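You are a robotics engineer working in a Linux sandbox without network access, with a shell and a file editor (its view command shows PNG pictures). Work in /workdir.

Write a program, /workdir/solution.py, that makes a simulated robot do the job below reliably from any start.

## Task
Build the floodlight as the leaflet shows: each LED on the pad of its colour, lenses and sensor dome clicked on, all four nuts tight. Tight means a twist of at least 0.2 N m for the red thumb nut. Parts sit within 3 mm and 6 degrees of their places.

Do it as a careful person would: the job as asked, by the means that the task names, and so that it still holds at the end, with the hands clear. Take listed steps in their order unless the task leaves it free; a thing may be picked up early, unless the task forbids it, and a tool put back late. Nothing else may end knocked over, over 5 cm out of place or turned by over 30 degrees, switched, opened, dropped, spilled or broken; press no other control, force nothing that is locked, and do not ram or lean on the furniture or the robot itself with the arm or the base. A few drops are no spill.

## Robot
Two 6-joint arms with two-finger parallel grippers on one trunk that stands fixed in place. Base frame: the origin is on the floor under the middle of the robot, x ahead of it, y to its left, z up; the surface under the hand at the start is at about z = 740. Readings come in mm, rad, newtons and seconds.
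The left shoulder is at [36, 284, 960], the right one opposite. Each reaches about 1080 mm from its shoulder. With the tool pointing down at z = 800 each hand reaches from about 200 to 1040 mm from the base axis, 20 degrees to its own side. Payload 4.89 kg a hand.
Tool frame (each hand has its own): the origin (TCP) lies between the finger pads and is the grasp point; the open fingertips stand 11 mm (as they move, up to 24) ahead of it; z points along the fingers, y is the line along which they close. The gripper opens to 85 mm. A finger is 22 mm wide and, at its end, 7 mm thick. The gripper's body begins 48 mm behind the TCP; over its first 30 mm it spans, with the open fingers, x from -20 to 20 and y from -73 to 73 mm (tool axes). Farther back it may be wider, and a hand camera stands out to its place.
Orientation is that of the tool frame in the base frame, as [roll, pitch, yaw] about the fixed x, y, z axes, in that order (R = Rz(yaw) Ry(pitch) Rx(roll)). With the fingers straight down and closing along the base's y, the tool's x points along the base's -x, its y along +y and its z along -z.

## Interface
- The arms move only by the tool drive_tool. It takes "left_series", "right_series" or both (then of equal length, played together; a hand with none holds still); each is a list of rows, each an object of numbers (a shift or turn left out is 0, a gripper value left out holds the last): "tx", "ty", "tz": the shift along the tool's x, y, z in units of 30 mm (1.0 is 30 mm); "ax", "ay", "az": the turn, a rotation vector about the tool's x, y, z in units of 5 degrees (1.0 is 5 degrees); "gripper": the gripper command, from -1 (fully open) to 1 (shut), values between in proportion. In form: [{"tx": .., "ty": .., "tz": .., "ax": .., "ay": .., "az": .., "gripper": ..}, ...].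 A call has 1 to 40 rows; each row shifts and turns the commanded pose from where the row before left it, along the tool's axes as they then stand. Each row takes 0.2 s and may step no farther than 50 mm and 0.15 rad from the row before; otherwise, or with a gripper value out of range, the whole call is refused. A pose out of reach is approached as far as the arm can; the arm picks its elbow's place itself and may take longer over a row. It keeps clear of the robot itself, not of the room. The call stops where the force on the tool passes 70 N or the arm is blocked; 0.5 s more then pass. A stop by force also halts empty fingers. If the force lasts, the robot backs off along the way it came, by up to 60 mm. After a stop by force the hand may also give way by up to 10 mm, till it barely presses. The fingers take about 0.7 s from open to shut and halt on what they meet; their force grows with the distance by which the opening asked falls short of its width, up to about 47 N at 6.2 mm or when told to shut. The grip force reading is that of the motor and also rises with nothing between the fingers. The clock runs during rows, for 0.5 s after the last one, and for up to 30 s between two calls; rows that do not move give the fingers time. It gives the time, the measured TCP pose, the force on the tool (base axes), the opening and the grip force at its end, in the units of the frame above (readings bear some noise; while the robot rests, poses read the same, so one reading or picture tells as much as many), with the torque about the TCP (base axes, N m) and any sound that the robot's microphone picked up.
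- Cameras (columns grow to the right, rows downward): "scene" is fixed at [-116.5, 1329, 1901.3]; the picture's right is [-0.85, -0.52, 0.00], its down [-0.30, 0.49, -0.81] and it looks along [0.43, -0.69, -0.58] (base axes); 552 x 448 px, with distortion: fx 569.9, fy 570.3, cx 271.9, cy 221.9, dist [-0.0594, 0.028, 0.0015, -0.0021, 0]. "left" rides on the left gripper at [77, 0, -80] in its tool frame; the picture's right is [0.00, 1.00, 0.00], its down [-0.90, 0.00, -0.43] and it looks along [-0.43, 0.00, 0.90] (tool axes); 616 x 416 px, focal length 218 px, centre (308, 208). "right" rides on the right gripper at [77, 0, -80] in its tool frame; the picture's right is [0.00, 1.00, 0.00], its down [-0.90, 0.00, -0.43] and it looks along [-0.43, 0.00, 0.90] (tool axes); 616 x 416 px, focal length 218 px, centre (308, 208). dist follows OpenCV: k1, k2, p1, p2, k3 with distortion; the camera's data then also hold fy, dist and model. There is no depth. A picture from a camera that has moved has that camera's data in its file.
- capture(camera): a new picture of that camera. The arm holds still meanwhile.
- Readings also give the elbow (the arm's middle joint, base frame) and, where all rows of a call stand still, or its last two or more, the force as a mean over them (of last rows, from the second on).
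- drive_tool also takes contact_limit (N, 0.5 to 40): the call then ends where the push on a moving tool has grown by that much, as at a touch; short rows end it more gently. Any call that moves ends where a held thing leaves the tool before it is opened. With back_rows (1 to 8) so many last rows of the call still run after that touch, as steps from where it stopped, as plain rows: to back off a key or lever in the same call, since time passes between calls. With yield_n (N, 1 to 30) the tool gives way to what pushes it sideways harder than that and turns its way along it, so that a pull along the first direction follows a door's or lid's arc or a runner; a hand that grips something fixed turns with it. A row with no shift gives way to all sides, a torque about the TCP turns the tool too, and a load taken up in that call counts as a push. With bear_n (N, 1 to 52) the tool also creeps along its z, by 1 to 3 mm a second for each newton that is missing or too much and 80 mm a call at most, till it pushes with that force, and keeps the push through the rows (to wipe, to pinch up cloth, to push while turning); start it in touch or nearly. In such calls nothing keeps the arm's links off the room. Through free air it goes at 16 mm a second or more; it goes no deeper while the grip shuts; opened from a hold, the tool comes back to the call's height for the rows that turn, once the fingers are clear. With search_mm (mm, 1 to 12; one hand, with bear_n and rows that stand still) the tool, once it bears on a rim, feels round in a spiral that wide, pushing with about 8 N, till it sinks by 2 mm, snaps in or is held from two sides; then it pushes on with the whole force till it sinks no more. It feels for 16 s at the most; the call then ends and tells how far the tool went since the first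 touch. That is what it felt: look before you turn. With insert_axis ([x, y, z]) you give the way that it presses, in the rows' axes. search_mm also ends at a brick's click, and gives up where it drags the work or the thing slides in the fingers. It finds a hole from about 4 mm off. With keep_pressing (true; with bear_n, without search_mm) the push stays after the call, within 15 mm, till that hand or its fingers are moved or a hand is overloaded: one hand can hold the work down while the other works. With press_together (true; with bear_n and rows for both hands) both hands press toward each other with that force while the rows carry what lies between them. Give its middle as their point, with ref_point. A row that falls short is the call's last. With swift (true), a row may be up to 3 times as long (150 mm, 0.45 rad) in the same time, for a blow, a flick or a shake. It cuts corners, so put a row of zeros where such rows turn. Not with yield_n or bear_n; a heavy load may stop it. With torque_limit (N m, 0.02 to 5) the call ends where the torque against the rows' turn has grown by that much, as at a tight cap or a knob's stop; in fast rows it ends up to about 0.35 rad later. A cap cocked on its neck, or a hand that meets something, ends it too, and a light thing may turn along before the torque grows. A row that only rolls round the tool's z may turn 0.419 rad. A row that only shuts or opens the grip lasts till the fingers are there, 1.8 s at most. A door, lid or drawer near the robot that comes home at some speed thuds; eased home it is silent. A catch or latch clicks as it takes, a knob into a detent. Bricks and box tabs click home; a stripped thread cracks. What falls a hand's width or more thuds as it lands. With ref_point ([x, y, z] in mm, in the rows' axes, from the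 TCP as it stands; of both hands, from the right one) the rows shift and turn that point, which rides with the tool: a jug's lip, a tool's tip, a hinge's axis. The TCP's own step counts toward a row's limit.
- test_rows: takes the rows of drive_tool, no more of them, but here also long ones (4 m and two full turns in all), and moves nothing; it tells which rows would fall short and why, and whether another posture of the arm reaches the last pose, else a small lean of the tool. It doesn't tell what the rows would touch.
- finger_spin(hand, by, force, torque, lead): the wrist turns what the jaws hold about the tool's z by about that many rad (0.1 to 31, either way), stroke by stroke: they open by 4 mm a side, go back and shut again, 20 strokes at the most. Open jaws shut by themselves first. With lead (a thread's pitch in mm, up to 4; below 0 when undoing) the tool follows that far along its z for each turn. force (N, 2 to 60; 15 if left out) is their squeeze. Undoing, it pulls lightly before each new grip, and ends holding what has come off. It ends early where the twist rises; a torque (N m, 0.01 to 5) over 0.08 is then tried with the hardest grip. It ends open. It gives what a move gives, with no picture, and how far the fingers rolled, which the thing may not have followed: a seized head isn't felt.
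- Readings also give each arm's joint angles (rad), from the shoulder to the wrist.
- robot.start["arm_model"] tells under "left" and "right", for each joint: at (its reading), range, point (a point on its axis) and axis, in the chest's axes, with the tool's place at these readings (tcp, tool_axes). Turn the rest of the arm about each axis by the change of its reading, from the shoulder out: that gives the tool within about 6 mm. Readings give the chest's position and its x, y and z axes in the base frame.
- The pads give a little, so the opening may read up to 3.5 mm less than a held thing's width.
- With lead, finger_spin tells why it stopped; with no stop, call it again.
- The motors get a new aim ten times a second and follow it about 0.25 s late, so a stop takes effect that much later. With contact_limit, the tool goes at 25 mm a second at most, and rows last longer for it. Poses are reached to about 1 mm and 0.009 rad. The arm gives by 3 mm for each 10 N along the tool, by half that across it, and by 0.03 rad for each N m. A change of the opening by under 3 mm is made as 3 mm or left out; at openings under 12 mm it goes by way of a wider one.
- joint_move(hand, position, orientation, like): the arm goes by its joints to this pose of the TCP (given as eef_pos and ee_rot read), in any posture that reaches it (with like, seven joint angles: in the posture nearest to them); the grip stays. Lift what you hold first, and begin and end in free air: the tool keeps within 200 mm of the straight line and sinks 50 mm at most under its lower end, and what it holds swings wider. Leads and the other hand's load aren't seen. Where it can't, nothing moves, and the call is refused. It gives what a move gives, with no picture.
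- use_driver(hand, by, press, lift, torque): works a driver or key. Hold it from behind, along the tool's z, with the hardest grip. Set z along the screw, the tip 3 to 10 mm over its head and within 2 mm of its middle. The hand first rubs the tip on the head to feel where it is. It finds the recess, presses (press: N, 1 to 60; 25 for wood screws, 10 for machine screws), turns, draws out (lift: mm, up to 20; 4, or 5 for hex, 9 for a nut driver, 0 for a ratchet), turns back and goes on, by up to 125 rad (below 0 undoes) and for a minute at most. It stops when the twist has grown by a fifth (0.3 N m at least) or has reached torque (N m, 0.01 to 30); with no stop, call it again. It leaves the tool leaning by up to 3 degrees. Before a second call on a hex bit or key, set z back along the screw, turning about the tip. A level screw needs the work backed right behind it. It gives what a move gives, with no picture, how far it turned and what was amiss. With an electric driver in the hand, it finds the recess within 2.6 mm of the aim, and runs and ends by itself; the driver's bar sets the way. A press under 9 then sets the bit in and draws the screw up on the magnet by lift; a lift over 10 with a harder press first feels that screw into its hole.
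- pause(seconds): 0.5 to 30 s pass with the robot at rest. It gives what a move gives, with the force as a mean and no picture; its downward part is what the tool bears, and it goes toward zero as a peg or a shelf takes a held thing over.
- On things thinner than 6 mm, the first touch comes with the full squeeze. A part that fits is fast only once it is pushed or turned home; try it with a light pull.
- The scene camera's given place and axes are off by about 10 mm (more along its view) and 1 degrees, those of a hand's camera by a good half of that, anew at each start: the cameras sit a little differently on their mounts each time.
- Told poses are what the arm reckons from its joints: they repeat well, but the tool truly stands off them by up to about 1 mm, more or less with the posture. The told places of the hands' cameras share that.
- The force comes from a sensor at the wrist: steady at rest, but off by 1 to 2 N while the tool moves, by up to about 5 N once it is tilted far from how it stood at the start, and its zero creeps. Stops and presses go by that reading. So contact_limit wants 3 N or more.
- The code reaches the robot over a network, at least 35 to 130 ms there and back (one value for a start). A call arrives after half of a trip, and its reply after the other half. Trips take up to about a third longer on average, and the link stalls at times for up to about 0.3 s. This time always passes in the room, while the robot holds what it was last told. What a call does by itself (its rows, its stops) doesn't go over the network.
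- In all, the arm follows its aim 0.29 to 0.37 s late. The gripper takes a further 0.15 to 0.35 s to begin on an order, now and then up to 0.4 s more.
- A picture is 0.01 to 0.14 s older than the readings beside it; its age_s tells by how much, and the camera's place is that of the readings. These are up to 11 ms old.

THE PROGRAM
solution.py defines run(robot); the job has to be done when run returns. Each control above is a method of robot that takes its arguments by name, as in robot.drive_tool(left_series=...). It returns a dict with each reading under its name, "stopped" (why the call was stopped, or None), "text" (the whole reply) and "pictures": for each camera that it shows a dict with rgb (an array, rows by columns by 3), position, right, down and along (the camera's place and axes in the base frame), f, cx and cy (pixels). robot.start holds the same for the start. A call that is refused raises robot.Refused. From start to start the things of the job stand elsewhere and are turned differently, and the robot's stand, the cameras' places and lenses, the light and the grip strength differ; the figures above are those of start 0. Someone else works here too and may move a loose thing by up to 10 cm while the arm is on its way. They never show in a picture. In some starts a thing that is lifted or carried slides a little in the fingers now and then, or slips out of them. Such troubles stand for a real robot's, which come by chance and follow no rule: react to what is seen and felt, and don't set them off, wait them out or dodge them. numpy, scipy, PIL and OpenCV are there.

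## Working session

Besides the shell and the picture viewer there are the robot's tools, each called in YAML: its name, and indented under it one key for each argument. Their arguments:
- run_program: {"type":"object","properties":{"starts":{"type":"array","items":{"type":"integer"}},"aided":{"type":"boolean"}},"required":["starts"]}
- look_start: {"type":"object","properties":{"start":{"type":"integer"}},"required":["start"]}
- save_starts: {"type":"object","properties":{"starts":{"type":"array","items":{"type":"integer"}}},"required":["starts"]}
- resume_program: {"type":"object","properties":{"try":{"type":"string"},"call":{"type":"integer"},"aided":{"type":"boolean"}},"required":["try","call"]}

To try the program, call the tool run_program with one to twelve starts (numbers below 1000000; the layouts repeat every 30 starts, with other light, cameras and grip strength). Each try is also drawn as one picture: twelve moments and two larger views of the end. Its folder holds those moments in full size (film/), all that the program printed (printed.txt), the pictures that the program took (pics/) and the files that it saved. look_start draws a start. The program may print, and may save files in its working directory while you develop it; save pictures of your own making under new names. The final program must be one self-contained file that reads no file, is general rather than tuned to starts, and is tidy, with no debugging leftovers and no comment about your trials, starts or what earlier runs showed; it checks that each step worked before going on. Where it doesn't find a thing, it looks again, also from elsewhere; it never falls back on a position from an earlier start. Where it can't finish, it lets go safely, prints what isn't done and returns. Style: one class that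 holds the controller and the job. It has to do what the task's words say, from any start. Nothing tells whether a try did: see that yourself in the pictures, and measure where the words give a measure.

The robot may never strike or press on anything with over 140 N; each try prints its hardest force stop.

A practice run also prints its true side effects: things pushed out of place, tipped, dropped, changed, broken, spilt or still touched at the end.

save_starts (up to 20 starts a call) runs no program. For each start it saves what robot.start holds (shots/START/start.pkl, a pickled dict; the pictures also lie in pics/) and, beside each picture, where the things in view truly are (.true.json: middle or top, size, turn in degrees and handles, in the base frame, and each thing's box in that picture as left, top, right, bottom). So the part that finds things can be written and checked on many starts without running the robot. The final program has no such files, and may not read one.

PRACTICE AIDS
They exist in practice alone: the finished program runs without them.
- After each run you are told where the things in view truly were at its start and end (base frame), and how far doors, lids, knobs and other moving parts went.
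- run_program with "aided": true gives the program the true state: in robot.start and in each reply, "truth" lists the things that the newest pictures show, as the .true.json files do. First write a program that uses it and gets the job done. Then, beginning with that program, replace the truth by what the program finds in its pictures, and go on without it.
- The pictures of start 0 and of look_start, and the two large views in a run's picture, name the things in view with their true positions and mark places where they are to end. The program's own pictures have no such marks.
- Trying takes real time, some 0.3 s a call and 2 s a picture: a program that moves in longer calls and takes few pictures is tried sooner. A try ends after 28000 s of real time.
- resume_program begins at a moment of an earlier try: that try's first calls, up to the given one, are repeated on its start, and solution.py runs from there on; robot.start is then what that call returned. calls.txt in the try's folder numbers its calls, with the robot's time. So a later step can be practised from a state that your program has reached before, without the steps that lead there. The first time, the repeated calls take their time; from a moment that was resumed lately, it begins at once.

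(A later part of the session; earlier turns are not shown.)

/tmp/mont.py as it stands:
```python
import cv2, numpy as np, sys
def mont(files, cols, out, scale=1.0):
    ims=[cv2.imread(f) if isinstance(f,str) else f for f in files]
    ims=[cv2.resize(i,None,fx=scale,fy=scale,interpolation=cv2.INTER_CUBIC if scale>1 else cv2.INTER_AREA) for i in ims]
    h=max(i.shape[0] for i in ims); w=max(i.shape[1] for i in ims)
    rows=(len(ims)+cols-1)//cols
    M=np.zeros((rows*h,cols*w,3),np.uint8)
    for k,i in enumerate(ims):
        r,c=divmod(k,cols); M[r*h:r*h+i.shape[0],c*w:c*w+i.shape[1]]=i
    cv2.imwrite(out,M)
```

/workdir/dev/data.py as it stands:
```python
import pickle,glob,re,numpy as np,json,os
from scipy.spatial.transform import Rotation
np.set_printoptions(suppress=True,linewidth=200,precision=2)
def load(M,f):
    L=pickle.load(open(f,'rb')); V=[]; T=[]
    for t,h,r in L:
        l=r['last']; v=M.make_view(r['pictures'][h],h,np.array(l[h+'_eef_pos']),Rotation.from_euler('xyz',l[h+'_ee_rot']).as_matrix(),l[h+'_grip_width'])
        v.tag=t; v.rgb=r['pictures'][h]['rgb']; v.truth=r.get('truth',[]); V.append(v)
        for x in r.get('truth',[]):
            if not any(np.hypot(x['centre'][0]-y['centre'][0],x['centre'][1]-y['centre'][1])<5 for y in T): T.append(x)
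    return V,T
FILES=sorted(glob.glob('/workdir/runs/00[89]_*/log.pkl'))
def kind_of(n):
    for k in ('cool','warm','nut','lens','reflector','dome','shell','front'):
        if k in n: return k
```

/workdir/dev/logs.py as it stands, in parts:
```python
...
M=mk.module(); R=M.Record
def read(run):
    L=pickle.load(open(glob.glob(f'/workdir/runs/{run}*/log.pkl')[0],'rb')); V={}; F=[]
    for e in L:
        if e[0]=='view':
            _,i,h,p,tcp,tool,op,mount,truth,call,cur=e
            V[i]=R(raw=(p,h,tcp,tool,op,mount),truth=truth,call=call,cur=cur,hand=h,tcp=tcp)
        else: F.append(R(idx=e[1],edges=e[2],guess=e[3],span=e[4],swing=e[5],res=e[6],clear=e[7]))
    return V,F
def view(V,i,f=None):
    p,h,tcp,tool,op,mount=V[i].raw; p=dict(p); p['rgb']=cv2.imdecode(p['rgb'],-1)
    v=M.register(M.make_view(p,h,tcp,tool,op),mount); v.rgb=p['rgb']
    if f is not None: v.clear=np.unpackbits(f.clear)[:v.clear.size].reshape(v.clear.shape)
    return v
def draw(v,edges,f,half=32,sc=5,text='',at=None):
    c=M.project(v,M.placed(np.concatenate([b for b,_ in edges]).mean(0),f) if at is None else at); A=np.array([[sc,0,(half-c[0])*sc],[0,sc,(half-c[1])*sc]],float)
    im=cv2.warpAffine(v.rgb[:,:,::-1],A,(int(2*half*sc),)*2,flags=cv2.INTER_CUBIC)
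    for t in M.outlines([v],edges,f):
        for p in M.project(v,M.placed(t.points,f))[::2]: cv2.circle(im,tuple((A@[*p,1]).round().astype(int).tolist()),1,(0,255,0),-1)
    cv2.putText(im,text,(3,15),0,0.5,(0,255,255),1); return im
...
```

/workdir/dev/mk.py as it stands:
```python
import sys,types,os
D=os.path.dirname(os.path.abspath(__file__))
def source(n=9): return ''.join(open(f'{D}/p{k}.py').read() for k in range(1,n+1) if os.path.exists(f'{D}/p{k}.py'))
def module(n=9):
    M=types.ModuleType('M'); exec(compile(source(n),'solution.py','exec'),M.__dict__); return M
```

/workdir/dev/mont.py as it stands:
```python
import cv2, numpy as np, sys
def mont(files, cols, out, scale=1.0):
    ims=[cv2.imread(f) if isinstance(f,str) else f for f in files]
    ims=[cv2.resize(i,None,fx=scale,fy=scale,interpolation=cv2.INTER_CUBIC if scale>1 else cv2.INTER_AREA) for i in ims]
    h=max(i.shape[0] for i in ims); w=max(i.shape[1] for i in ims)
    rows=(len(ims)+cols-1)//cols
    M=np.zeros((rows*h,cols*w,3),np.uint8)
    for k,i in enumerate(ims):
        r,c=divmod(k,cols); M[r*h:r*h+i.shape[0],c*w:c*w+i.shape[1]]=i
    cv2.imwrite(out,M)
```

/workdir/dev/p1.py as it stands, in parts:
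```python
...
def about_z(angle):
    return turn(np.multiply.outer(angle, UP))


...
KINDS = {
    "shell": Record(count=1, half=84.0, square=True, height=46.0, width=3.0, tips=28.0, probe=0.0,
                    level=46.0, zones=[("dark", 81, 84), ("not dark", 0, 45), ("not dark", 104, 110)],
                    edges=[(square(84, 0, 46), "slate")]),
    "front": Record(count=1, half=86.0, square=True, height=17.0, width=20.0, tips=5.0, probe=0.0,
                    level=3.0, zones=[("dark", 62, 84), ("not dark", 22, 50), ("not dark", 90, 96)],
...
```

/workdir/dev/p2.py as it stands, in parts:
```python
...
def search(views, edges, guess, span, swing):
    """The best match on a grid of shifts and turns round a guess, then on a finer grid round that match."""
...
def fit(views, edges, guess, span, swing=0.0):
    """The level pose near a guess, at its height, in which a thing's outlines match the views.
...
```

View /workdir/dev/m.png

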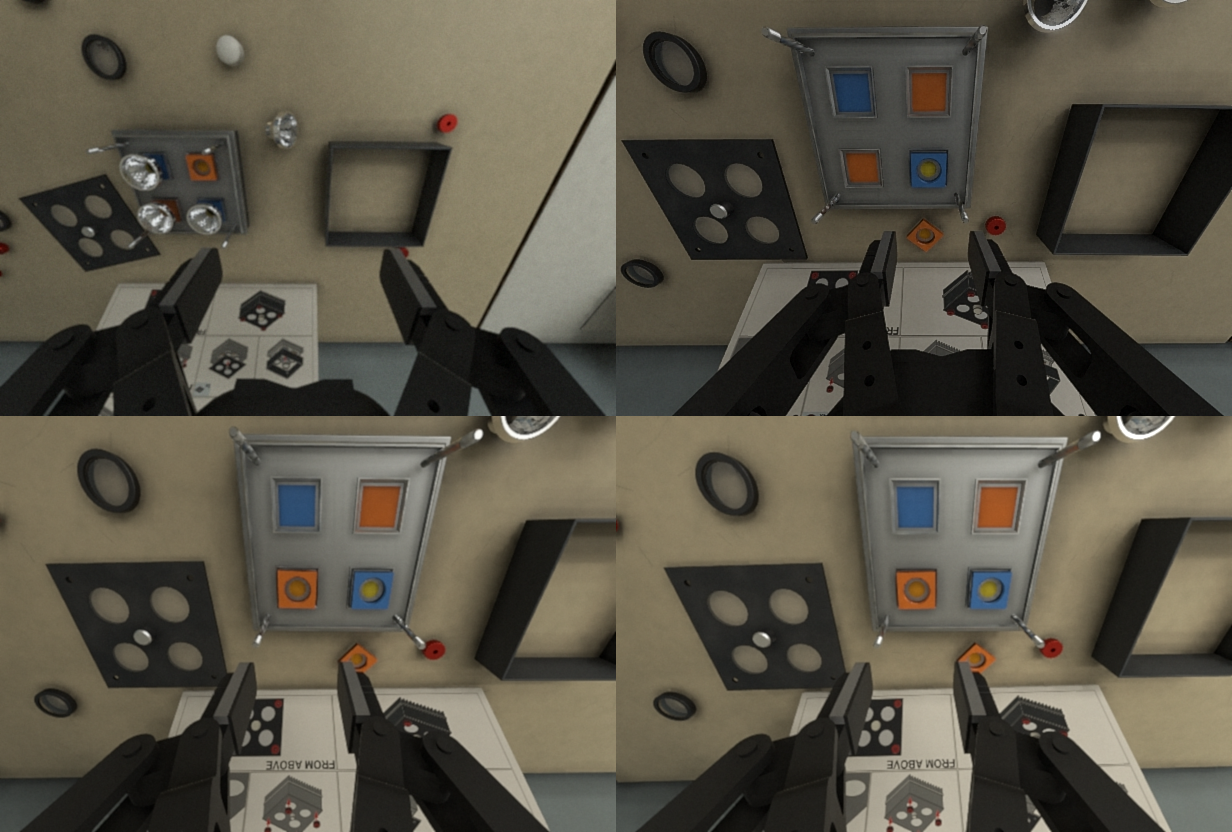

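```bash
cd /workdir/dev && grep -hE 'drift [0-9]+ [0-9]+ [1-9]' ../runs/020_start{77,85,68}/trace.txt | tr '\n' ';'; python - <<'E'
from logs import *
import re
ims=[]
for s,sel in ((77,None),(85,None),(68,(0,))):
    V,F=read('020_start%d'%s)
    ds=[l.split()[1:] for l in open(f'/workdir/runs/020_start{s}/trace.txt') if l.startswith('   drift') and float(l.split()[-1])>0.9]
    for k,(a,b,d) in enumerate(ds):
        if sel and k not in sel: continue
        for i in (int(a),int(b)):
            v=view(V,i); im=cv2.resize(v.rgb[185:305,238:378,::-1],None,fx=2.3,fy=2.3,interpolation=cv2.INTER_CUBIC)
            cv2.putText(im,f'{s} {i} {d}',(3,15),0,0.5,(0,255,255),1); ims.append(im)
            near=min(V[i].truth,key=lambda t:np.linalg.norm(np.array(t['centre'])-v.tcp+[0,0,25]))
            print(s,i,near['name'],v.tool.T@(np.array(near['centre'])-v.tcp),near['yaw'],[k for k in near if k not in('name','centre','yaw')] if not ims[1:] else '')
mont(ims,4,'m.png')
E
```

```text
   drift 33 34 2.0;   drift 54 55 1.0;   drift 95 96 2.0;   drift 102 103 1.125;   drift 100 101 4.25;   drift 103 104 4.25;   drift 106 107 3.25;   drift 109 110 5.0;   drift 112 113 1.25;77 33 cool flood led [-0.9  -0.57 23.1 ] 82.0 ['size', 'tilt', 'foot_top_z']
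77 34 cool flood led [-1.15 -0.99 24.4 ] 90.0 
85 54 warm flood led [ 4.36  0.51 16.8 ] -143.0 
85 55 warm flood led [ 4.83 -0.12 16.49] -180.0 
85 95 flood lens [ 2.14 -0.07 18.3 ] 75.0 
85 96 flood lens [ 1.39 -0.44 17.6 ] 117.0 
85 102 flood lens [-2.54  0.12 18.21] 71.0 
85 103 flood lens [-2.9  -0.05 18.2 ] 110.0 
68 100 cool flood led [103.11  34.09  -7.72] -89.0 
68 101 floodlight front [14.28 -0.87 89.87] -89.0 
```

View /workdir/dev/m.png

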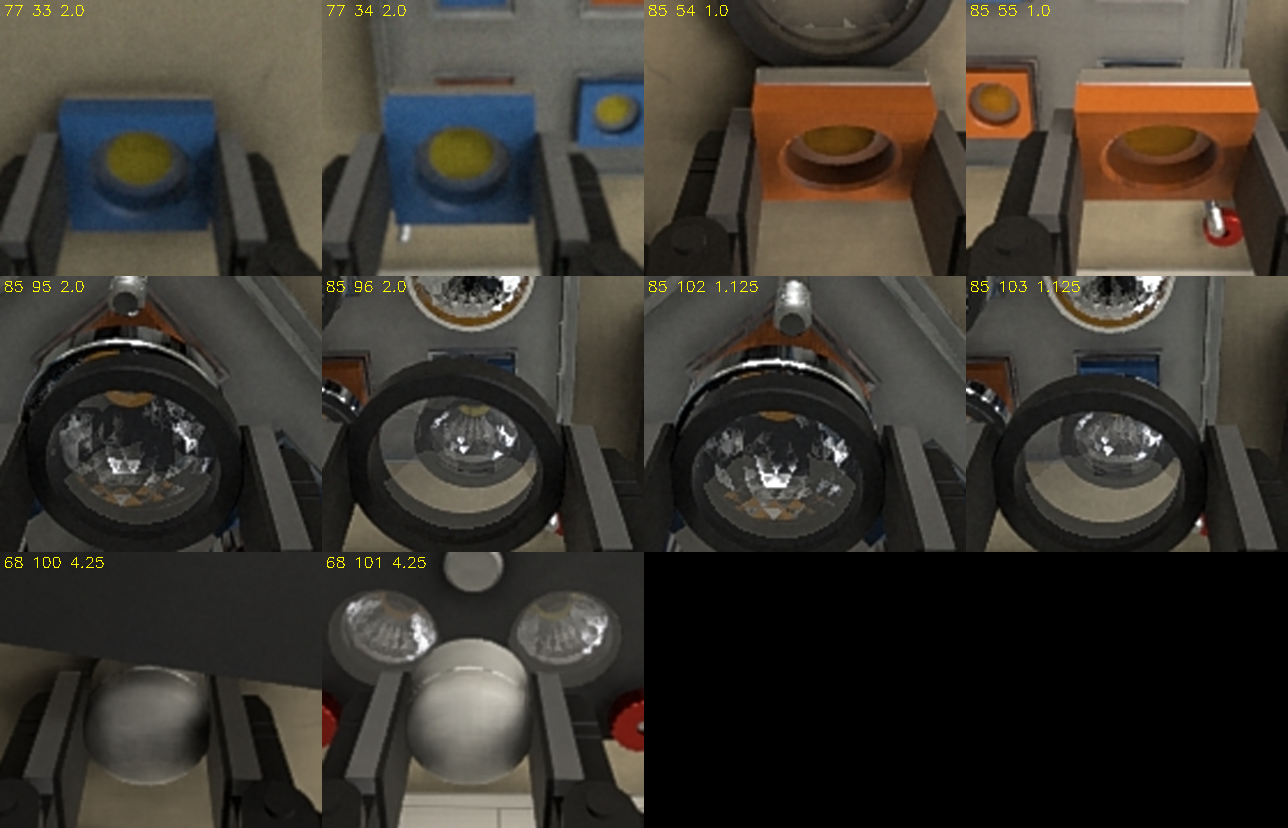

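```bash
cd /workdir/runs && f(){ cut -c1-150 | sed "s/'contact_limit'/cl/; s/the force on the tool//"; }; echo == 63; grep -B9 -m1 '^! check' 020_start63/trace.txt | f; echo == 75; grep -B1 '^! pick' 020_start75/trace.txt | grep fit | f; echo == 77; grep -A12 -m1 'no nut part' 020_start77/trace.txt | f; tail -22 020_start77/trace.txt | grep -E '^>|fit' | f; echo == 82;  grep -B26 -m1 '^! check' 020_start82/trace.txt | f
```

```text
== 63
  291 513s l drive_ 11 {cl: 4} [783.6, -20.8, 828.3] F [0.0, 0.0, -0.4] w 50.0   
  292 514s l drive_ 2  [783.0, -20.4, 829.3] F [0.4, 0.2, -0.1] w 50.0   
  293 517s l drive_ 11 {cl: 4} [783.2, -20.6, 818.0] F [0.1, -0.2, 0.7] w 50.0 stopped in row 11 (left hand):  chang
< feel 0.29 miss [0.29, -0.19, 0.0]
  294 518s l drive_ 1  [783.2, -20.6, 818.0] F [0.1, 0.1, 0.4] w 58.4   
> check left ('reflector', [783.23, -20.41, 774.85]) [782.91, -20.41, 817.71, 0.0, -0.01] 0
  295 521s l drive_ 9  [798.3, -20.3, 927.7] F [-0.4, 0.0, -0.3] w 58.4   
   view 59 call 296
   fit 59 n 2 at [787.83, -20.81, 774.85] d [4.6, -0.4] dyaw 0.00 sc 0.39
! check the reflector part is not on its seat
== 75
   fit 81 n 2 at [596.72, 143.08, 740.45] d [-0.12, 0.1] dyaw 0.00 sc 0.32
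   fit 94 n 2 at [596.68, 143.27, 740.45] d [-0.79, 0.9] dyaw 0.00 sc 0.33
   fit 107 n 2 at [596.58, 143.04, 740.45] d [-0.73, 0.62] dyaw 0.00 sc 0.31
   fit 120 n 2 at [596.78, 142.97, 740.45] d [-0.37, 0.68] dyaw 0.00 sc 0.28
   fit 133 n 2 at [596.66, 143.18, 740.45] d [-0.61, 0.65] dyaw -0.00 sc 0.33
   fit 146 n 2 at [596.68, 143.4, 740.45] d [-0.34, 1.09] dyaw 0.00 sc 0.29
== 77
! fill no nut part could be taken
> fill ('nut', [-68.0, 68.0])
> shift_aside . .
> pick ('left', 'dome', [552.4, -135.4, 768.06, -0.7, 0.0], 44.0, np.float64(12.0))
  726 1631s l drive_ 1  [552.0, -135.0, 785.1] F [0.0, 0.5, 0.2] w 43.5   
  727 1633s l drive_ 5  [552.2, -135.4, 808.6] F [0.3, 0.1, -0.8] w 43.5   
   view 137 call 728
   fit 137 n 1 at [552.39, -135.4, 740.36] d [-0.01, -0.0] dyaw -0.00 sc 0.68
  729 1636s l drive_ 9 {cl: 4} [552.5, -135.5, 767.7] F [0.5, 0.8, 0.3] w 43.5   
  730 1637s l drive_ 1  [552.5, -135.5, 767.8] F [0.6, 0.6, 0.7] w 29.5   
   view 138 call 731
< load [-0.15, -0.0, -27.44] 0.0
> put_down left . .
> shift_aside . .
> pick ('left', 'dome', [551.91, -135.52, 768.06, -0.7, 0.0], 44.0, np.float64(12.0))
   fit 231 n 1 at [551.6, -135.34, 740.36] d [-0.32, 0.18] dyaw -0.00 sc 0.76
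> put_down left . .
== 82
> set_in right ('warm', [36.0, -36.0])
  93 187s r drive_ 16  [851.2, -21.9, 913.3] F [0.7, -0.5, 0.0] w 36.0   
   view 30 call 94
   drift 29 30 0.5
> sight . ('warm', [36.0, -36.0])
   fit 30 n 5 at [800.74, 15.02, 740.17] d [0.94, 0.7] dyaw 0.06 sc 0.79
   fit 30 n 1 at [836.94, -21.12, 740.15] d [0.18, -0.15] dyaw 0.00 sc 0.95
  95 189s r drive_ 5  [837.1, -21.2, 869.0] F [0.1, -0.3, 0.7] w 36.0   
> feel right [837.34, -21.12, 799.02, 0.0, -0.0] 8.0
  96 193s r drive_ 13 {cl: 4} [837.3, -20.9, 806.5] F [-0.2, -0.6, 1.0] w 36.0   
  97 195s r drive_ 8 {cl: 4} [836.9, -21.1, 801.2] F [-0.2, -0.7, -0.4] w 36.0 stopped in row 7 (right hand):  chang
< feel 2.18 miss [-0.44, 0.02, 0.0]
  98 212s r drive_ 3 {'bear_n': 10, 'search_mm': 3} [833.0, -26.0, 799.2] F [6.4, 3.3, 0.9] w 36.0   
  99 214s r drive_ 1  [833.0, -26.0, 799.1] F [0.4, -0.7, 0.5] w 44.3   
> check right ('warm', [836.94, -21.12, 770.17]) [837.34, -21.12, 799.02, 0.0, -0.0] 0
  100 217s r drive_ 10  [850.0, -21.8, 912.9] F [-0.2, -0.9, 0.5] w 44.3   
   view 31 call 101
   fit 31 n 2 at [832.21, -25.36, 770.17] d [-4.73, -4.24] dyaw -3.75 sc 0.67
  102 219s r drive_ 1  [850.0, -21.8, 912.9] F [0.0, -0.7, 0.6] w 14.4   
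  103 221s r drive_ 8  [831.6, -25.6, 819.9] F [0.4, -0.7, 0.7] w 14.4   
> feel right [832.61, -25.36, 806.47, 0.0, -0.0] 4
  104 222s r drive_ 2 {cl: 4} [831.9, -25.9, 811.0] F [0.6, -0.4, 0.5] w 14.4   
  105 224s r drive_ 2  [832.6, -25.4, 810.0] F [-0.3, -0.2, 0.4] w 14.4   
  106 226s r drive_ 6 {cl: 4} [832.9, -25.3, 807.3] F [-0.3, -1.2, 1.8] w 14.4 stopped in row 6 (right hand):  chang
< feel 0.83 miss [0.29, 0.06, -0.01]
  107 228s r drive_ 7  [832.9, -25.7, 866.6] F [0.0, -0.6, 0.5] w 14.4   
! check the warm part does not sit right
```

```bash
cd /workdir/runs && f(){ cut -c1-140 | sed "s/'contact_limit'/cl/; s/the force on the tool//"; }; grep -B36 -m1 '^! check the lens' 020_start85/trace.txt | f; grep -B4 -A2 '70 N\|passed' 020_start85/trace.txt | f | head -20
```

```text
   view 90 call 442
< load [-0.08, -0.0, -25.25] 0.0
> set_in right ('lens', [-36.0, 36.0])
  443 773s r drive_ 20  [774.7, -2.9, 910.9] F [0.2, -0.4, 0.4] w 49.2   
   view 91 call 444
   drift 90 91 0.0
> sight . ('lens', [-36.0, 36.0])
   fit 91 n 5 at [799.73, -40.58, 740.24] d [1.99, -2.04] dyaw -2.31 sc 0.56
   fit 91 n 2 at [764.76, -3.18, 740.25] d [0.26, 0.64] dyaw -0.00 sc 0.42
  445 775s r drive_ 5  [764.4, -3.2, 865.8] F [0.2, -0.2, 0.8] w 49.2   
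> feel right [764.84, -3.18, 829.5, -0.02, -0.01] 7.0
  446 777s r drive_ 6 {cl: 4} [765.0, -2.9, 836.2] F [-0.2, 0.0, 0.7] w 49.2   
  447 779s r drive_ 8 {cl: 4} [765.8, -2.9, 832.5] F [0.1, 0.2, 1.8] w 49.2 stopped in row 7 (right hand): the force on the too
< feel 3.00 miss [0.96, 0.28, -0.0]
  448 780s r drive_ 4 {'bear_n': 15} [766.3, -2.8, 831.6] F [1.4, -1.2, 14.1] w 49.2   
  449 782s r drive_ 4 {'bear_n': 25} [767.5, -2.4, 831.2] F [0.6, -1.1, 25.6] w 49.2   
  450 784s r drive_ 4 {'bear_n': 35} [767.3, -2.0, 830.7] F [-1.9, -1.9, 34.0] w 49.2   
  451 784s r drive_ 1  [766.3, -2.6, 830.7] F [1.7, 0.0, 17.4] w 49.2   
  452 785s r drive_ 1  [766.1, -2.8, 830.8] F [0.8, -0.1, 10.6] w 49.2   
  453 786s r drive_ 1  [766.2, -3.0, 831.0] F [0.4, 0.6, 6.1] w 49.2   
  454 788s r drive_ 1  [766.2, -3.1, 831.1] F [-0.6, 0.0, 0.6] w 58.0   
> check right ('lens', [764.76, -3.18, 804.24]) [764.84, -3.18, 829.5, -0.02, -0.01] 3
  455 790s r drive_ 8  [778.1, -3.4, 907.3] F [-0.4, -0.3, 0.6] w 58.0   
   view 92 call 456
   fit 92 n 1 at [761.31, -2.9, 804.24] d [-3.45, 0.29] dyaw -0.00 sc 0.56
  457 791s r drive_ 1  [778.1, -3.4, 907.3] F [-0.8, -0.4, 0.5] w 38.0   
  458 793s r drive_ 6  [761.5, -2.7, 851.8] F [-0.2, 0.1, 0.5] w 38.0   
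> feel right [761.39, -2.9, 838.19, -0.02, -0.01] 4
  459 794s r drive_ 2 {cl: 4} [761.5, -3.0, 842.6] F [-0.3, 0.2, 0.5] w 38.0   
  460 796s r drive_ 6 {cl: 4} [762.0, -3.0, 840.6] F [0.0, 0.3, 1.7] w 38.0 stopped in row 5 (right hand): the force on the too
< feel 2.41 miss [0.61, -0.1, -0.0]
  461 798s r drive_ 4 {'bear_n': 20} [763.5, -2.9, 839.8] F [1.4, -0.8, 17.8] w 38.8   
  462 800s r drive_ 4 {'bear_n': 30} [765.0, -3.3, 839.4] F [2.6, -2.9, 29.5] w 35.2   
  463 801s r drive_ 4 {'bear_n': 40} [764.9, -2.8, 839.0] F [0.1, -2.3, 40.5] w 37.2   
  464 804s r drive_ 4 {'bear_n': 47} [766.5, -7.1, 836.4] F [0.3, -1.0, 4.0] w 40.0 stopped in row 4 (right hand): the held thing left the t
  465 805s r drive_ 6  [766.4, -8.0, 866.4] F [-0.1, 0.2, 0.3] w 38.0   
! check the lens part does not sit right
  516 886s r drive_ 4 {'bear_n': 20} [764.4, -2.9, 839.7] F [1.4, -2.3, 20.0] w 36.0   
  517 888s r drive_ 4 {'bear_n': 30} [764.0, -2.8, 839.3] F [0.1, -1.9, 29.8] w 36.9   
  518 889s r drive_ 4 {'bear_n': 40} [764.6, -2.8, 839.0] F [-2.1, -2.0, 39.4] w 37.2   
  519 891s r drive_ 4 {'bear_n': 47} [764.9, -2.6, 838.7] F [-3.3, -3.2, 46.2] w 38.0   
  520 892s r drive_ 4 {'bear_n': 52} [766.1, -2.5, 838.3] F [0.0, 0.1, 0.4] w 48.4 stopped in row 4 (right hand):  pass
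  521 894s r drive_ 6  [766.5, -3.2, 868.0] F [-0.1, 0.0, 0.4] w 37.6   
! check the lens part does not sit right
```

```bash
cd /workdir/dev && python - <<'E'
from logs import *
ims=[]
for s in (63,64,65,68,75,77,83,85,89):
    V,F=read('020_start%d'%s)
    fs=[f for f in F if V[f.idx].cur=='check' and len(f.edges)==2 and abs(f.edges[0][0][:,0].max()-25)<.1]
    f=fs[2]; ims.append(draw(view(V,f.idx),f.edges,f.res,45,3.4,'%d %d %.2f'%(s,f.idx,f.res.score)))
for s,i in ((75,81),(68,None),(85,None)):
    V,F=read('020_start%d'%s)
    f=[f for f in F if V[f.idx].cur=='pick' and abs(f.edges[0][0][:,0].max()-12.1)<.1][0]
    ims.append(draw(view(V,f.idx),f.edges,f.res,30,5.1,'%d %d %.2f'%(s,f.idx,f.res.score)))
mont(ims,4,'m.png')
E
```

```text
(no output)
```

View /workdir/dev/m.png

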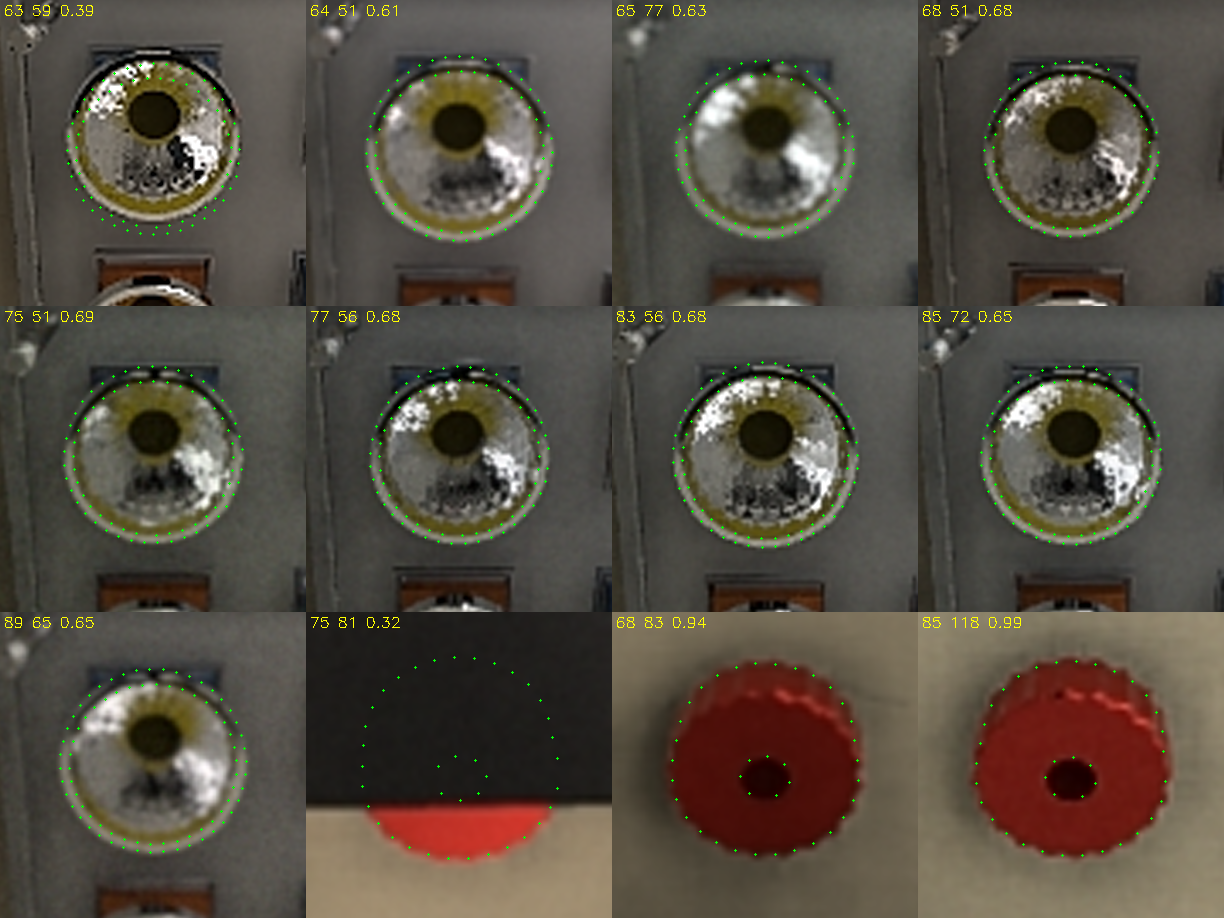

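```bash
cd /workdir/dev && cat > bias.py <<'E'
from logs import *
import collections,os
from data import kind_of
def ident(edges):
    b=edges[0][0]; r=round(float((b[:,0].max()-b[:,0].min())/2),1); return {18.3:'led',18:'led',25:'reflector',24.8:'lens',12.1:'nut',15:'dome',84:'shell',86:'front',16:'pad',3:'stud',9.8:'post'}.get(r,r)
def cases(runs):
    """(run, view record, fit, phase, what, true xy)"""
    for d in runs:
        run=os.path.basename(d); V,F=read(run)
        for k,f in enumerate(F):
            v=V[f.idx]; what=ident(f.edges); ph=v.cur
            if not v.truth: continue
            if ph not in('pick','check') and f.span>2: continue
            names={'led':('cool','warm'),'pad':('cool','warm'),'stud':('nut',),'post':('front',)}.get(what,(what,))
            if what=='lens' and ph=='set_in': continue
            idxs=[i for i in V if i>f.idx][:3] if what in('pad','stud') else [f.idx]
            if what in('pad','stud'): idxs=[i for i in idxs if V[i].cur=='check'][:1]
            T=[t for i in idxs for t in V[i].truth if kind_of(t['name']) in names]
            if not T: continue
            t=min(T,key=lambda t:np.hypot(*(np.array(t['centre'][:2])-f.guess.place[:2])))
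            if np.hypot(*(np.array(t['centre'][:2])-f.guess.place[:2]))>8 or t.get('tilt',0)>4: continue
            yield run,V,f,ph,what,np.array(t['centre'][:2],float)
def tool_err(v,d):
    yaw=np.arctan2(-v.raw[3][0,1],v.raw[3][1,1]); return (M.about_z(-yaw)@np.r_[d,0])[:2]
def show(S):
    for k in sorted(S,key=str):
        a=np.array(S[k]); m=np.median(a[:,:2],0); e=np.hypot(*(a[:,:2]-m).T)
        print(k,len(a),'bias',m,'sd',1.48*np.median(abs(a[:,:2]-m),0),'worst',np.sort(e)[-3:],'score',np.sort(a[:,2])[:3],'%.2f'%np.median(a[:,2]))
RUNS=sorted(glob.glob('/workdir/runs/020_*'))
if __name__=='__main__':
    S=collections.defaultdict(list)
    for run,V,f,ph,what,t in cases(sorted(glob.glob(f'/workdir/runs/{sys.argv[1]}_*'))):
        S[ph,what].append([*tool_err(V[f.idx],f.res.place[:2]-t),f.res.score])
    show(S)
E
python bias.py 020; python - <<'E'
from logs import *
V,F=read('020_start65'); print([t for t in V[62].truth if 'refl' in t['name']])
E
```

```text
('check', 'front') 6 bias [-0.17  0.46] sd [0.33 0.66] worst [0.6  0.61 0.89] score [0.61 0.65 0.68] 0.70
('check', 'led') 43 bias [-0.35  0.24] sd [0.66 0.43] worst [1.13 1.32 1.59] score [0.58 0.6  0.6 ] 0.79
('check', 'lens') 22 bias [-0.37  0.28] sd [0.27 0.39] worst [0.95 0.97 2.06] score [0.64 0.67 0.74] 0.84
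('check', 'nut') 12 bias [-0.07  0.11] sd [0.27 0.4 ] worst [0.64 0.84 0.96] score [0.44 0.55 0.57] 0.59
('check', 'reflector') 37 bias [-0.    0.05] sd [0.57 0.4 ] worst [5.08 5.17 5.71] score [0.39 0.55 0.58] 0.68
('check', 'shell') 6 bias [-0.29  0.02] sd [0.53 0.54] worst [0.55 0.9  1.07] score [0.58 0.61 0.62] 0.62
('pick', 'front') 6 bias [-0.21  0.35] sd [0.35 0.61] worst [0.64 0.69 0.69] score [0.68 0.68 0.72] 0.75
('pick', 'led') 57 bias [-0.34 -0.13] sd [0.53 0.62] worst [1.28 1.32 2.04] score [0.6  0.74 0.74] 0.93
('pick', 'lens') 28 bias [-0.46  0.03] sd [0.46 0.45] worst [0.86 1.02 2.21] score [0.48 0.58 0.89] 0.97
('pick', 'nut') 25 bias [-0.67  0.22] sd [0.59 0.32] worst [0.94 1.04 1.07] score [0.28 0.29 0.31] 0.93
('pick', 'reflector') 46 bias [-0.25 -0.03] sd [0.42 0.49] worst [0.93 1.06 1.23] score [0.48 0.52 0.55] 0.78
('pick', 'shell') 7 bias [0.22 0.21] sd [0.33 1.07] worst [1.   1.15 1.2 ] score [0.65 0.67 0.69] 0.70
('set_in', 'led') 39 bias [-0.45  0.08] sd [0.93 0.58] worst [3.22 3.35 3.64] score [0.29 0.29 0.35] 0.77
('set_in', 'pad') 43 bias [0.04 0.12] sd [0.5  0.53] worst [2.74 2.79 6.84] score [0.83 0.85 0.92] 1.00
('set_in', 'post') 4 bias [-0.65  0.4 ] sd [0.47 0.63] worst [0.21 0.9  0.93] score [0.97 1.   1.  ] 1.00
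('set_in', 'reflector') 31 bias [-0.37  0.05] sd [0.35 0.46] worst [1.24 4.14 4.45] score [0.34 0.42 0.54] 0.62
('set_in', 'stud') 12 bias [-0.29  0.12] sd [0.31 0.36] worst [0.77 0.78 1.38] score [0.76 0.82 0.93] 1.00
[{'name': 'flood reflector', 'centre': [725.0, 113.0, 757.0], 'size': [50.0, 50.0, 32.0], 'yaw': -171.0, 'tilt': 61, 'foot_top_z': [723.0, 792.0]}, {'name': 'flood reflector', 'centre': [995.0, 442.0, 756.0], 'size': [50.0, 50.0, 32.0], 'yaw': 73.0, 'tilt': 0, 'foot_top_z': [740.0, 772.0]}, {'name': 'flood reflector', 'centre': [847.0, -72.0, 791.0], 'size': [50.0, 50.0, 32.0], 'yaw': 17.0, 'tilt': 0, 'foot_top_z': [775.0, 807.0]}, {'name': 'flood reflector', 'centre': [848.0, 1.0, 791.0], 'size': [50.0, 50.0, 32.0], 'yaw': -105.0, 'tilt': 0, 'foot_top_z': [775.0, 807.0]}]
```

```bash
cd /workdir/dev && cat > t_se.py <<'E'
import re,sys,glob,numpy as np
for f in sorted(glob.glob(f'/workdir/runs/{sys.argv[1]}_*/trace.txt')):
    L=open(f).read().split('\n'); out=[]
    for i,l in enumerate(L):
        if l.startswith('> set_in'): kind=l.split("'")[1]
        if l.startswith('> feel'): goal=np.array(eval(l[l.index('['):l.index(']')+1]))
        if 'search_mm' in l:
            t=int(l.split()[1][:-1]); p=[x for x in L[i-3:i] if re.match(r'\s+\d+ \d+s',x)][-1]; t0=int(p.split()[1][:-1])
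            P=lambda x:np.array(eval(re.search(r'\[[^\]]*\]',x)[0]))
            d=P(l)-goal[:3]; c,s=np.cos(goal[3]),np.sin(goal[3])
            out.append('%s %.1f>%.1f (%.1f,%.1f) %ds'%(kind[:3],P(p)[2]-goal[2],d[2],c*d[0]+s*d[1],c*d[1]-s*d[0],t-t0))
    print(f.split('/')[-2][-2:],*out,sep=' | ')
E
python t_se.py 020; python - <<'E'
from logs import *
from data import kind_of
for s in (63,64,65,66,68,72,75,77,82,83,85,89):
    V,F=read('020_start%d'%s); last=[]
    for i in sorted(V):
        for t in V[i].truth or []:
            c=np.array(t['centre']); 
            if c[2]>765 or np.linalg.norm(c-V[i].tcp)<45: continue
            same=[x for x in last if x[0]==t['name'] and np.hypot(*(x[1]-c)[:2])<4]
            if same: same[0][2]=i
            else:
                last.append([t['name'],c,i])
                if i>24:
                    old=[(x[1][:2],x[2]) for x in last[:-1] if x[0]==t['name'] and np.hypot(*(x[1]-c)[:2])<110]
                    if old and t['name']!='sensor dome': print(s,i,V[i].cur,V[i].tcp,t['name'],c,'from',old)
E
```

```text
63 | coo 2.2>-0.2 (-1.0,0.3) 6s | war 2.1>-0.0 (-1.8,0.4) 6s | ref 10.9>9.1 (-2.0,0.2) 17s | ref 10.9>9.4 (1.6,0.6) 17s | ref 10.9>9.9 (1.6,-1.6) 17s
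64 | war 2.2>-0.3 (-1.2,-0.2) 17s | war 2.3>-0.3 (-0.2,2.6) 6s
65
66
68 | war 2.0>-0.4 (-0.5,-0.5) 8s | coo 2.6>0.2 (-3.0,0.6) 7s | ref 4.4>-0.9 (1.2,0.4) 17s | nut 10.2>5.6 (-0.7,-0.3) 6s | dom 10.8>1.2 (1.9,-0.3) 4s
72 | war 2.8>0.4 (-0.5,1.0) 7s
75 | coo 2.3>-0.2 (-1.1,0.4) 6s | war 2.3>0.2 (-0.8,0.7) 7s | ref 4.6>-0.6 (-0.3,3.7) 12s
77 | war 2.1>-0.4 (0.1,0.7) 7s | coo 2.0>-0.2 (-0.0,1.2) 17s | war 2.1>-0.1 (-1.2,0.4) 6s | ref 4.9>-0.1 (-0.3,0.5) 3s
82 | war 2.2>0.2 (-4.3,-4.9) 17s | war 3.5>0.4 (-0.6,0.1) 7s
83 | ref 4.7>0.2 (1.2,-1.8) 8s
85 | war 2.0>-0.2 (-3.6,-1.5) 18s | war 5.8>2.9 (-2.0,-1.3) 17s | nut 10.5>6.2 (-0.2,-0.1) 5s | nut 12.3>5.7 (-3.1,0.6) 6s | nut 12.3>6.1 (-2.1,-2.7) 5s | dom 9.6>0.7 (0.9,-0.1) 8s
89 | coo 2.3>-0.2 (-1.4,0.1) 5s | coo 2.5>-0.2 (-1.1,-0.3) 5s | war 2.6>-0.2 (-0.7,-0.1) 7s | nut 10.5>6.0 (-0.6,0.1) 5s | nut 12.6>6.4 (-3.6,0.4) 6s | dom 10.1>1.2 (0.9,0.3) 3s
63 26 pull_base [835.6  14.5 913.9] flood lens [671. -60. 745.] from [(array([714., -66.]), 24)]
63 56 pick [894.5 405.1 813.2] flood reflector [895. 405. 756.] from [(array([983., 433.]), 54)]
63 93 fill [ 434.8 -375.1 1010.1] flood reflector [670.  29. 756.] from [(array([656.,  23.]), 46)]
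64 60 pick [ 605.5 -241.3  792. ] floodlight front [ 774. -277.  748.] from [(array([ 764., -189.]), 59)]
64 70 pick [ 844.7 -404.8  791.8] flood lens [ 846. -406.  745.] from [(array([ 843., -458.]), 68)]
64 111 pick [ 589.5 -405.1  797.9] red thumb nut [ 590. -406.  747.] from [(array([ 600., -432.]), 109)]
65 59 pick [702.2 104.5 813.2] flood reflector [725. 113. 757.] from [(array([712.,  83.]), 49), (array([812., 109.]), 53)]
65 74 pick [897.6 405.6 812.6] flood reflector [897. 405. 756.] from [(array([995., 442.]), 72)]
66 28 pick [655.  -39.8 794.7] cool flood led [675.  16. 746.] from [(array([656., -40.]), 27)]
66 29 fill [ 524.3 -370.4 1009.6] cool flood led [681.  33. 746.] from [(array([656., -40.]), 27), (array([675.,  16.]), 28)]
72 60 fill [ 434.3 -374.  1011.1] cool flood led [515. 135. 746.] from [(array([564., 191.]), 42)]
77 35 pick [653.2 -74.7 795.5] cool flood led [654. -76. 746.] from [(array([ 587., -101.]), 28)]
77 41 pick [892.2 120.4 795. ] warm flood led [894. 119. 746.] from [(array([933.,  96.]), 39)]
83 26 pull_base [825.8 -34.8 913.6] warm flood led [ 673. -165.  746.] from [(array([ 711., -138.]), 24), (array([ 592., -165.]), 25)]
83 78 pick [ 807.  -405.   791.6] flood lens [ 808. -405.  745.] from [(array([ 816., -405.]), 72)]
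85 32 pick [584.5 126.4 795.2] red thumb nut [ 987. -457.  747.] from [(array([ 906., -497.]), 31)]
85 97 pick [652.9   1.4 796. ] flood lens [651.   1. 745.] from [(array([618., -58.]), 77)]
85 132 pick [ 895.1 -405.1  798.6] red thumb nut [ 895. -405.  747.] from [(array([ 906., -497.]), 130), (array([ 987., -457.]), 84)]
85 152 pick [880.  104.5 798.8] red thumb nut [881. 104. 747.] from [(array([945.,  55.]), 150)]
89 26 fill [ 524.9  369.8 1009.7] cool flood led [648.  77. 746.] from [(array([645.,  82.]), 24)]
```

```bash
cd /workdir/dev && cat > t_ref.py <<'E'
from bias import *
ring=M.ring; rng=np.random.default_rng(0)
C=[(ph,V[f.idx],view(V,f.idx,f),f,t) for run,V,f,ph,what,t in cases(RUNS) if what=='reflector' and ph!='set_in']
base=M.KINDS['reflector'].edges
E={'cur':base}
for r,h in ((7,1),(8,1),(9,1),(8,4),(9,4),(10,4),(8,7),(9,7),(10,7)): E['hole',r,h]=[(ring(r,h),'dark')]
S=collections.defaultdict(list)
for ph,vr,v,f,t in C:
    g=R(place=np.r_[t,f.guess.place[2]],yaw=0.)
    for k,e in E.items():
        r=M.fit([v],e,g,3); S[ph,k].append([*tool_err(vr,r.place[:2]-t),r.score])
show(S)
ims=[draw(v,base+E['hole',8,4],R(place=np.r_[t,f.guess.place[2]],yaw=0.),65,2.4) for ph,vr,v,f,t in C if ph=='pick'][::6]
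mont(ims,4,'m.png')
E
python t_ref.py
```

```text
('check', 'cur') 37 bias [-0.22  0.09] sd [0.59 0.53] worst [4.13 4.54 4.94] score [0.33 0.35 0.4 ] 0.67
('check', ('hole', 10, 4)) 37 bias [-3.35  0.67] sd [1.3  1.19] worst [7.78 7.79 8.07] score [0.41 0.43 0.45] 0.57
('check', ('hole', 10, 7)) 37 bias [-4.4   0.77] sd [0.84 1.05] worst [8.12 8.16 8.37] score [0.46 0.48 0.48] 0.59
('check', ('hole', 7, 1)) 37 bias [ 0.28 -0.89] sd [0.47 1.29] worst [2.72 2.95 3.26] score [0.45 0.47 0.47] 0.58
('check', ('hole', 8, 1)) 37 bias [ 0.43 -0.03] sd [0.53 0.39] worst [1.15 2.26 3.52] score [0.59 0.59 0.64] 0.95
('check', ('hole', 8, 4)) 37 bias [-0.34 -0.04] sd [0.56 0.41] worst [1.51 3.09 3.34] score [0.55 0.64 0.68] 0.95
('check', ('hole', 8, 7)) 37 bias [-1.06  0.02] sd [0.51 0.45] worst [2.26 2.98 3.09] score [0.55 0.61 0.65] 0.91
('check', ('hole', 9, 1)) 37 bias [ 1.76 -0.07] sd [0.77 0.5 ] worst [3.52 3.78 3.8 ] score [0.42 0.44 0.46] 0.60
('check', ('hole', 9, 4)) 37 bias [ 0.8  -0.08] sd [1.12 0.47] worst [3.75 3.77 5.6 ] score [0.31 0.42 0.44] 0.58
('check', ('hole', 9, 7)) 37 bias [-0.44 -0.02] sd [3.33 0.54] worst [3.49 3.5  3.7 ] score [0.37 0.41 0.44] 0.59
('pick', 'cur') 46 bias [-0.27 -0.03] sd [0.39 0.48] worst [0.93 1.05 1.23] score [0.48 0.51 0.54] 0.77
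('pick', ('hole', 10, 4)) 46 bias [-1.64 -0.29] sd [2.48 1.14] worst [6.03 6.3  6.49] score [0.25 0.31 0.39] 0.53
('pick', ('hole', 10, 7)) 46 bias [1.05 0.05] sd [1.48 0.86] worst [6.08 6.31 6.65] score [0.18 0.22 0.38] 0.52
('pick', ('hole', 7, 1)) 46 bias [1.26 0.7 ] sd [0.39 0.97] worst [2.58 3.21 4.79] score [0.24 0.37 0.4 ] 0.62
('pick', ('hole', 8, 1)) 46 bias [ 1.66 -0.14] sd [0.76 0.51] worst [2.08 3.83 4.05] score [0.24 0.29 0.45] 0.62
('pick', ('hole', 8, 4)) 46 bias [ 0.46 -0.06] sd [0.63 0.54] worst [2.65 3.57 3.8 ] score [0.22 0.25 0.33] 0.61
('pick', ('hole', 8, 7)) 46 bias [-0.93 -0.08] sd [0.49 0.57] worst [2.92 2.94 3.47] score [0.25 0.27 0.4 ] 0.60
('pick', ('hole', 9, 1)) 46 bias [ 2.32 -0.08] sd [1.83 0.54] worst [3.79 6.   6.93] score [0.19 0.26 0.28] 0.58
('pick', ('hole', 9, 4)) 46 bias [-1.12 -0.08] sd [2.99 0.58] worst [3.33 4.81 5.34] score [0.14 0.19 0.36] 0.56
('pick', ('hole', 9, 7)) 46 bias [-0.23 -0.12] sd [3.26 0.5 ] worst [4.78 5.81 6.  ] score [0.14 0.24 0.33] 0.58
```

View /workdir/dev/m.png

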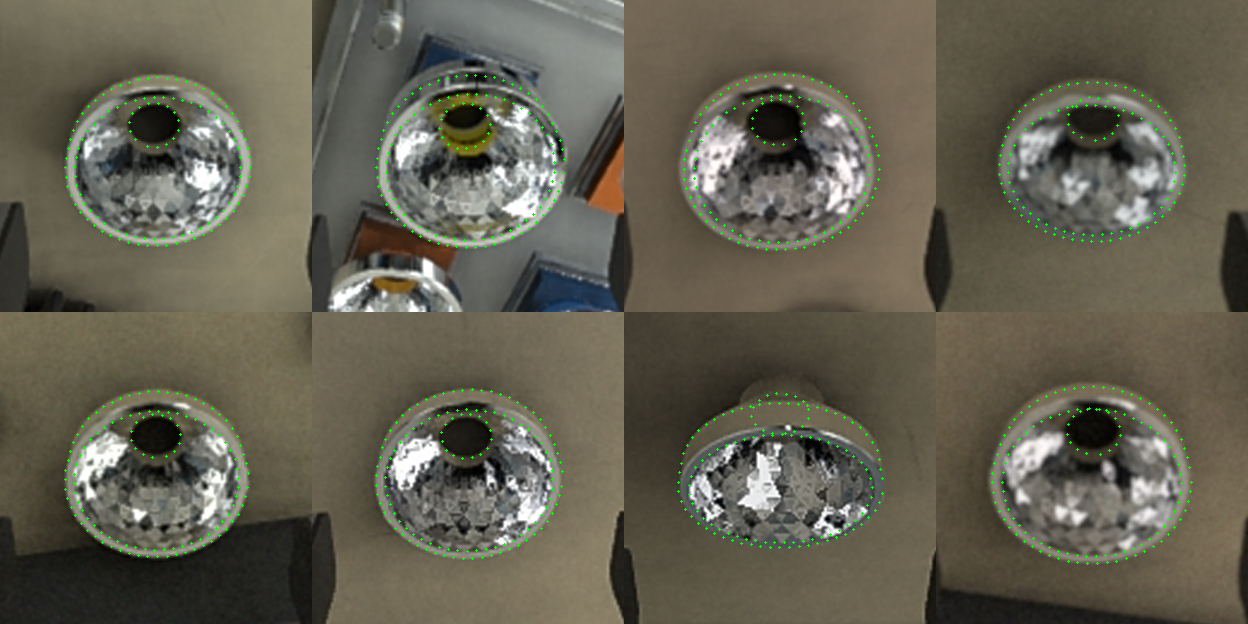

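```bash
cd /workdir/dev && cat > t_ref.py <<'E'
from bias import *
ring=M.ring; rng=np.random.default_rng(0)
C=[(ph,V[f.idx],view(V,f.idx,f),f,t) for run,V,f,ph,what,t in cases(RUNS) if what=='reflector']
base=M.KINDS['reflector'].edges; H=[(ring(8,4),'dark')]
E={'cur':base,'+h':base+H,'+2h':base+H*2,'rim+h':[(ring(25,32),'light')]+H,'rim2+2h':[(ring(25,32),'light'),(ring(22.5,32),'dark')]+H*2,'rim+2h':[(ring(25,32),'light')]+H*2}
S=collections.defaultdict(list)
for ph,vr,v,f,t in C:
    for n in range(2):
        z=775 if ph=='set_in' else f.guess.place[2]
        g=R(place=np.r_[t+rng.uniform(-3,3,2),z],yaw=0.)
        for k,e in E.items():
            r=M.fit([v],e,g,12); S[ph,k].append([*tool_err(vr,r.place[:2]-t),r.score])
show(S)
E
python t_ref.py
```

```text
('check', '+2h') 74 bias [-0.08  0.06] sd [0.54 0.44] worst [5.17 5.63 5.64] score [0.49 0.5  0.5 ] 0.72
('check', '+h') 74 bias [-0.07  0.06] sd [0.54 0.39] worst [5.22 5.64 5.65] score [0.5  0.51 0.51] 0.70
('check', 'cur') 74 bias [-0.01  0.05] sd [0.56 0.41] worst [ 5.64  5.65 16.79] score [0.26 0.4  0.53] 0.67
('check', 'rim+2h') 74 bias [-0.24 -0.02] sd [0.53 0.44] worst [4.95 5.74 5.75] score [0.55 0.58 0.6 ] 0.76
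('check', 'rim+h') 74 bias [ 1.14 -0.09] sd [2.08 0.49] worst [3.6  4.4  4.42] score [0.35 0.36 0.36] 0.61
('check', 'rim2+2h') 74 bias [-0.23  0.05] sd [0.5  0.44] worst [5.01 5.8  5.81] score [0.55 0.55 0.58] 0.69
('pick', '+2h') 92 bias [-0.3  -0.03] sd [0.41 0.48] worst [1.08 1.21 1.23] score [0.38 0.39 0.4 ] 0.71
('pick', '+h') 92 bias [-0.27 -0.03] sd [0.41 0.49] worst [1.06 1.23 1.24] score [0.43 0.43 0.45] 0.74
('pick', 'cur') 92 bias [-0.26 -0.04] sd [0.41 0.47] worst [1.05 1.22 1.22] score [0.47 0.47 0.51] 0.77
('pick', 'rim+2h') 92 bias [-0.42  0.03] sd [0.42 0.47] worst [ 1.27 12.55 12.59] score [0.31 0.34 0.43] 0.73
('pick', 'rim+h') 92 bias [-0.43  0.04] sd [0.41 0.47] worst [1.12 1.27 1.27] score [0.49 0.5  0.56] 0.77
('pick', 'rim2+2h') 92 bias [-0.23  0.04] sd [0.3  0.48] worst [ 1.24  1.24 12.26] score [0.23 0.39 0.39] 0.67
('set_in', '+2h') 62 bias [-0.42  0.09] sd [0.35 0.54] worst [0.99 1.14 1.15] score [0.58 0.59 0.63] 0.68
('set_in', '+h') 62 bias [-0.4   0.07] sd [0.35 0.49] worst [0.92 1.15 1.17] score [0.56 0.57 0.58] 0.66
('set_in', 'cur') 62 bias [-0.28  0.16] sd [0.47 0.52] worst [4.72 4.76 4.77] score [0.3  0.32 0.32] 0.63
('set_in', 'rim+2h') 62 bias [-0.57  0.08] sd [0.32 0.56] worst [1.05 1.17 1.17] score [0.6 0.6 0.6] 0.76
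('set_in', 'rim+h') 62 bias [-0.27  0.12] sd [0.83 0.47] worst [2.8  3.03 3.07] score [0.34 0.35 0.36] 0.69
('set_in', 'rim2+2h') 62 bias [-0.67  0.09] sd [0.4  0.52] worst [1.04 1.12 1.14] score [0.58 0.58 0.58] 0.67
```

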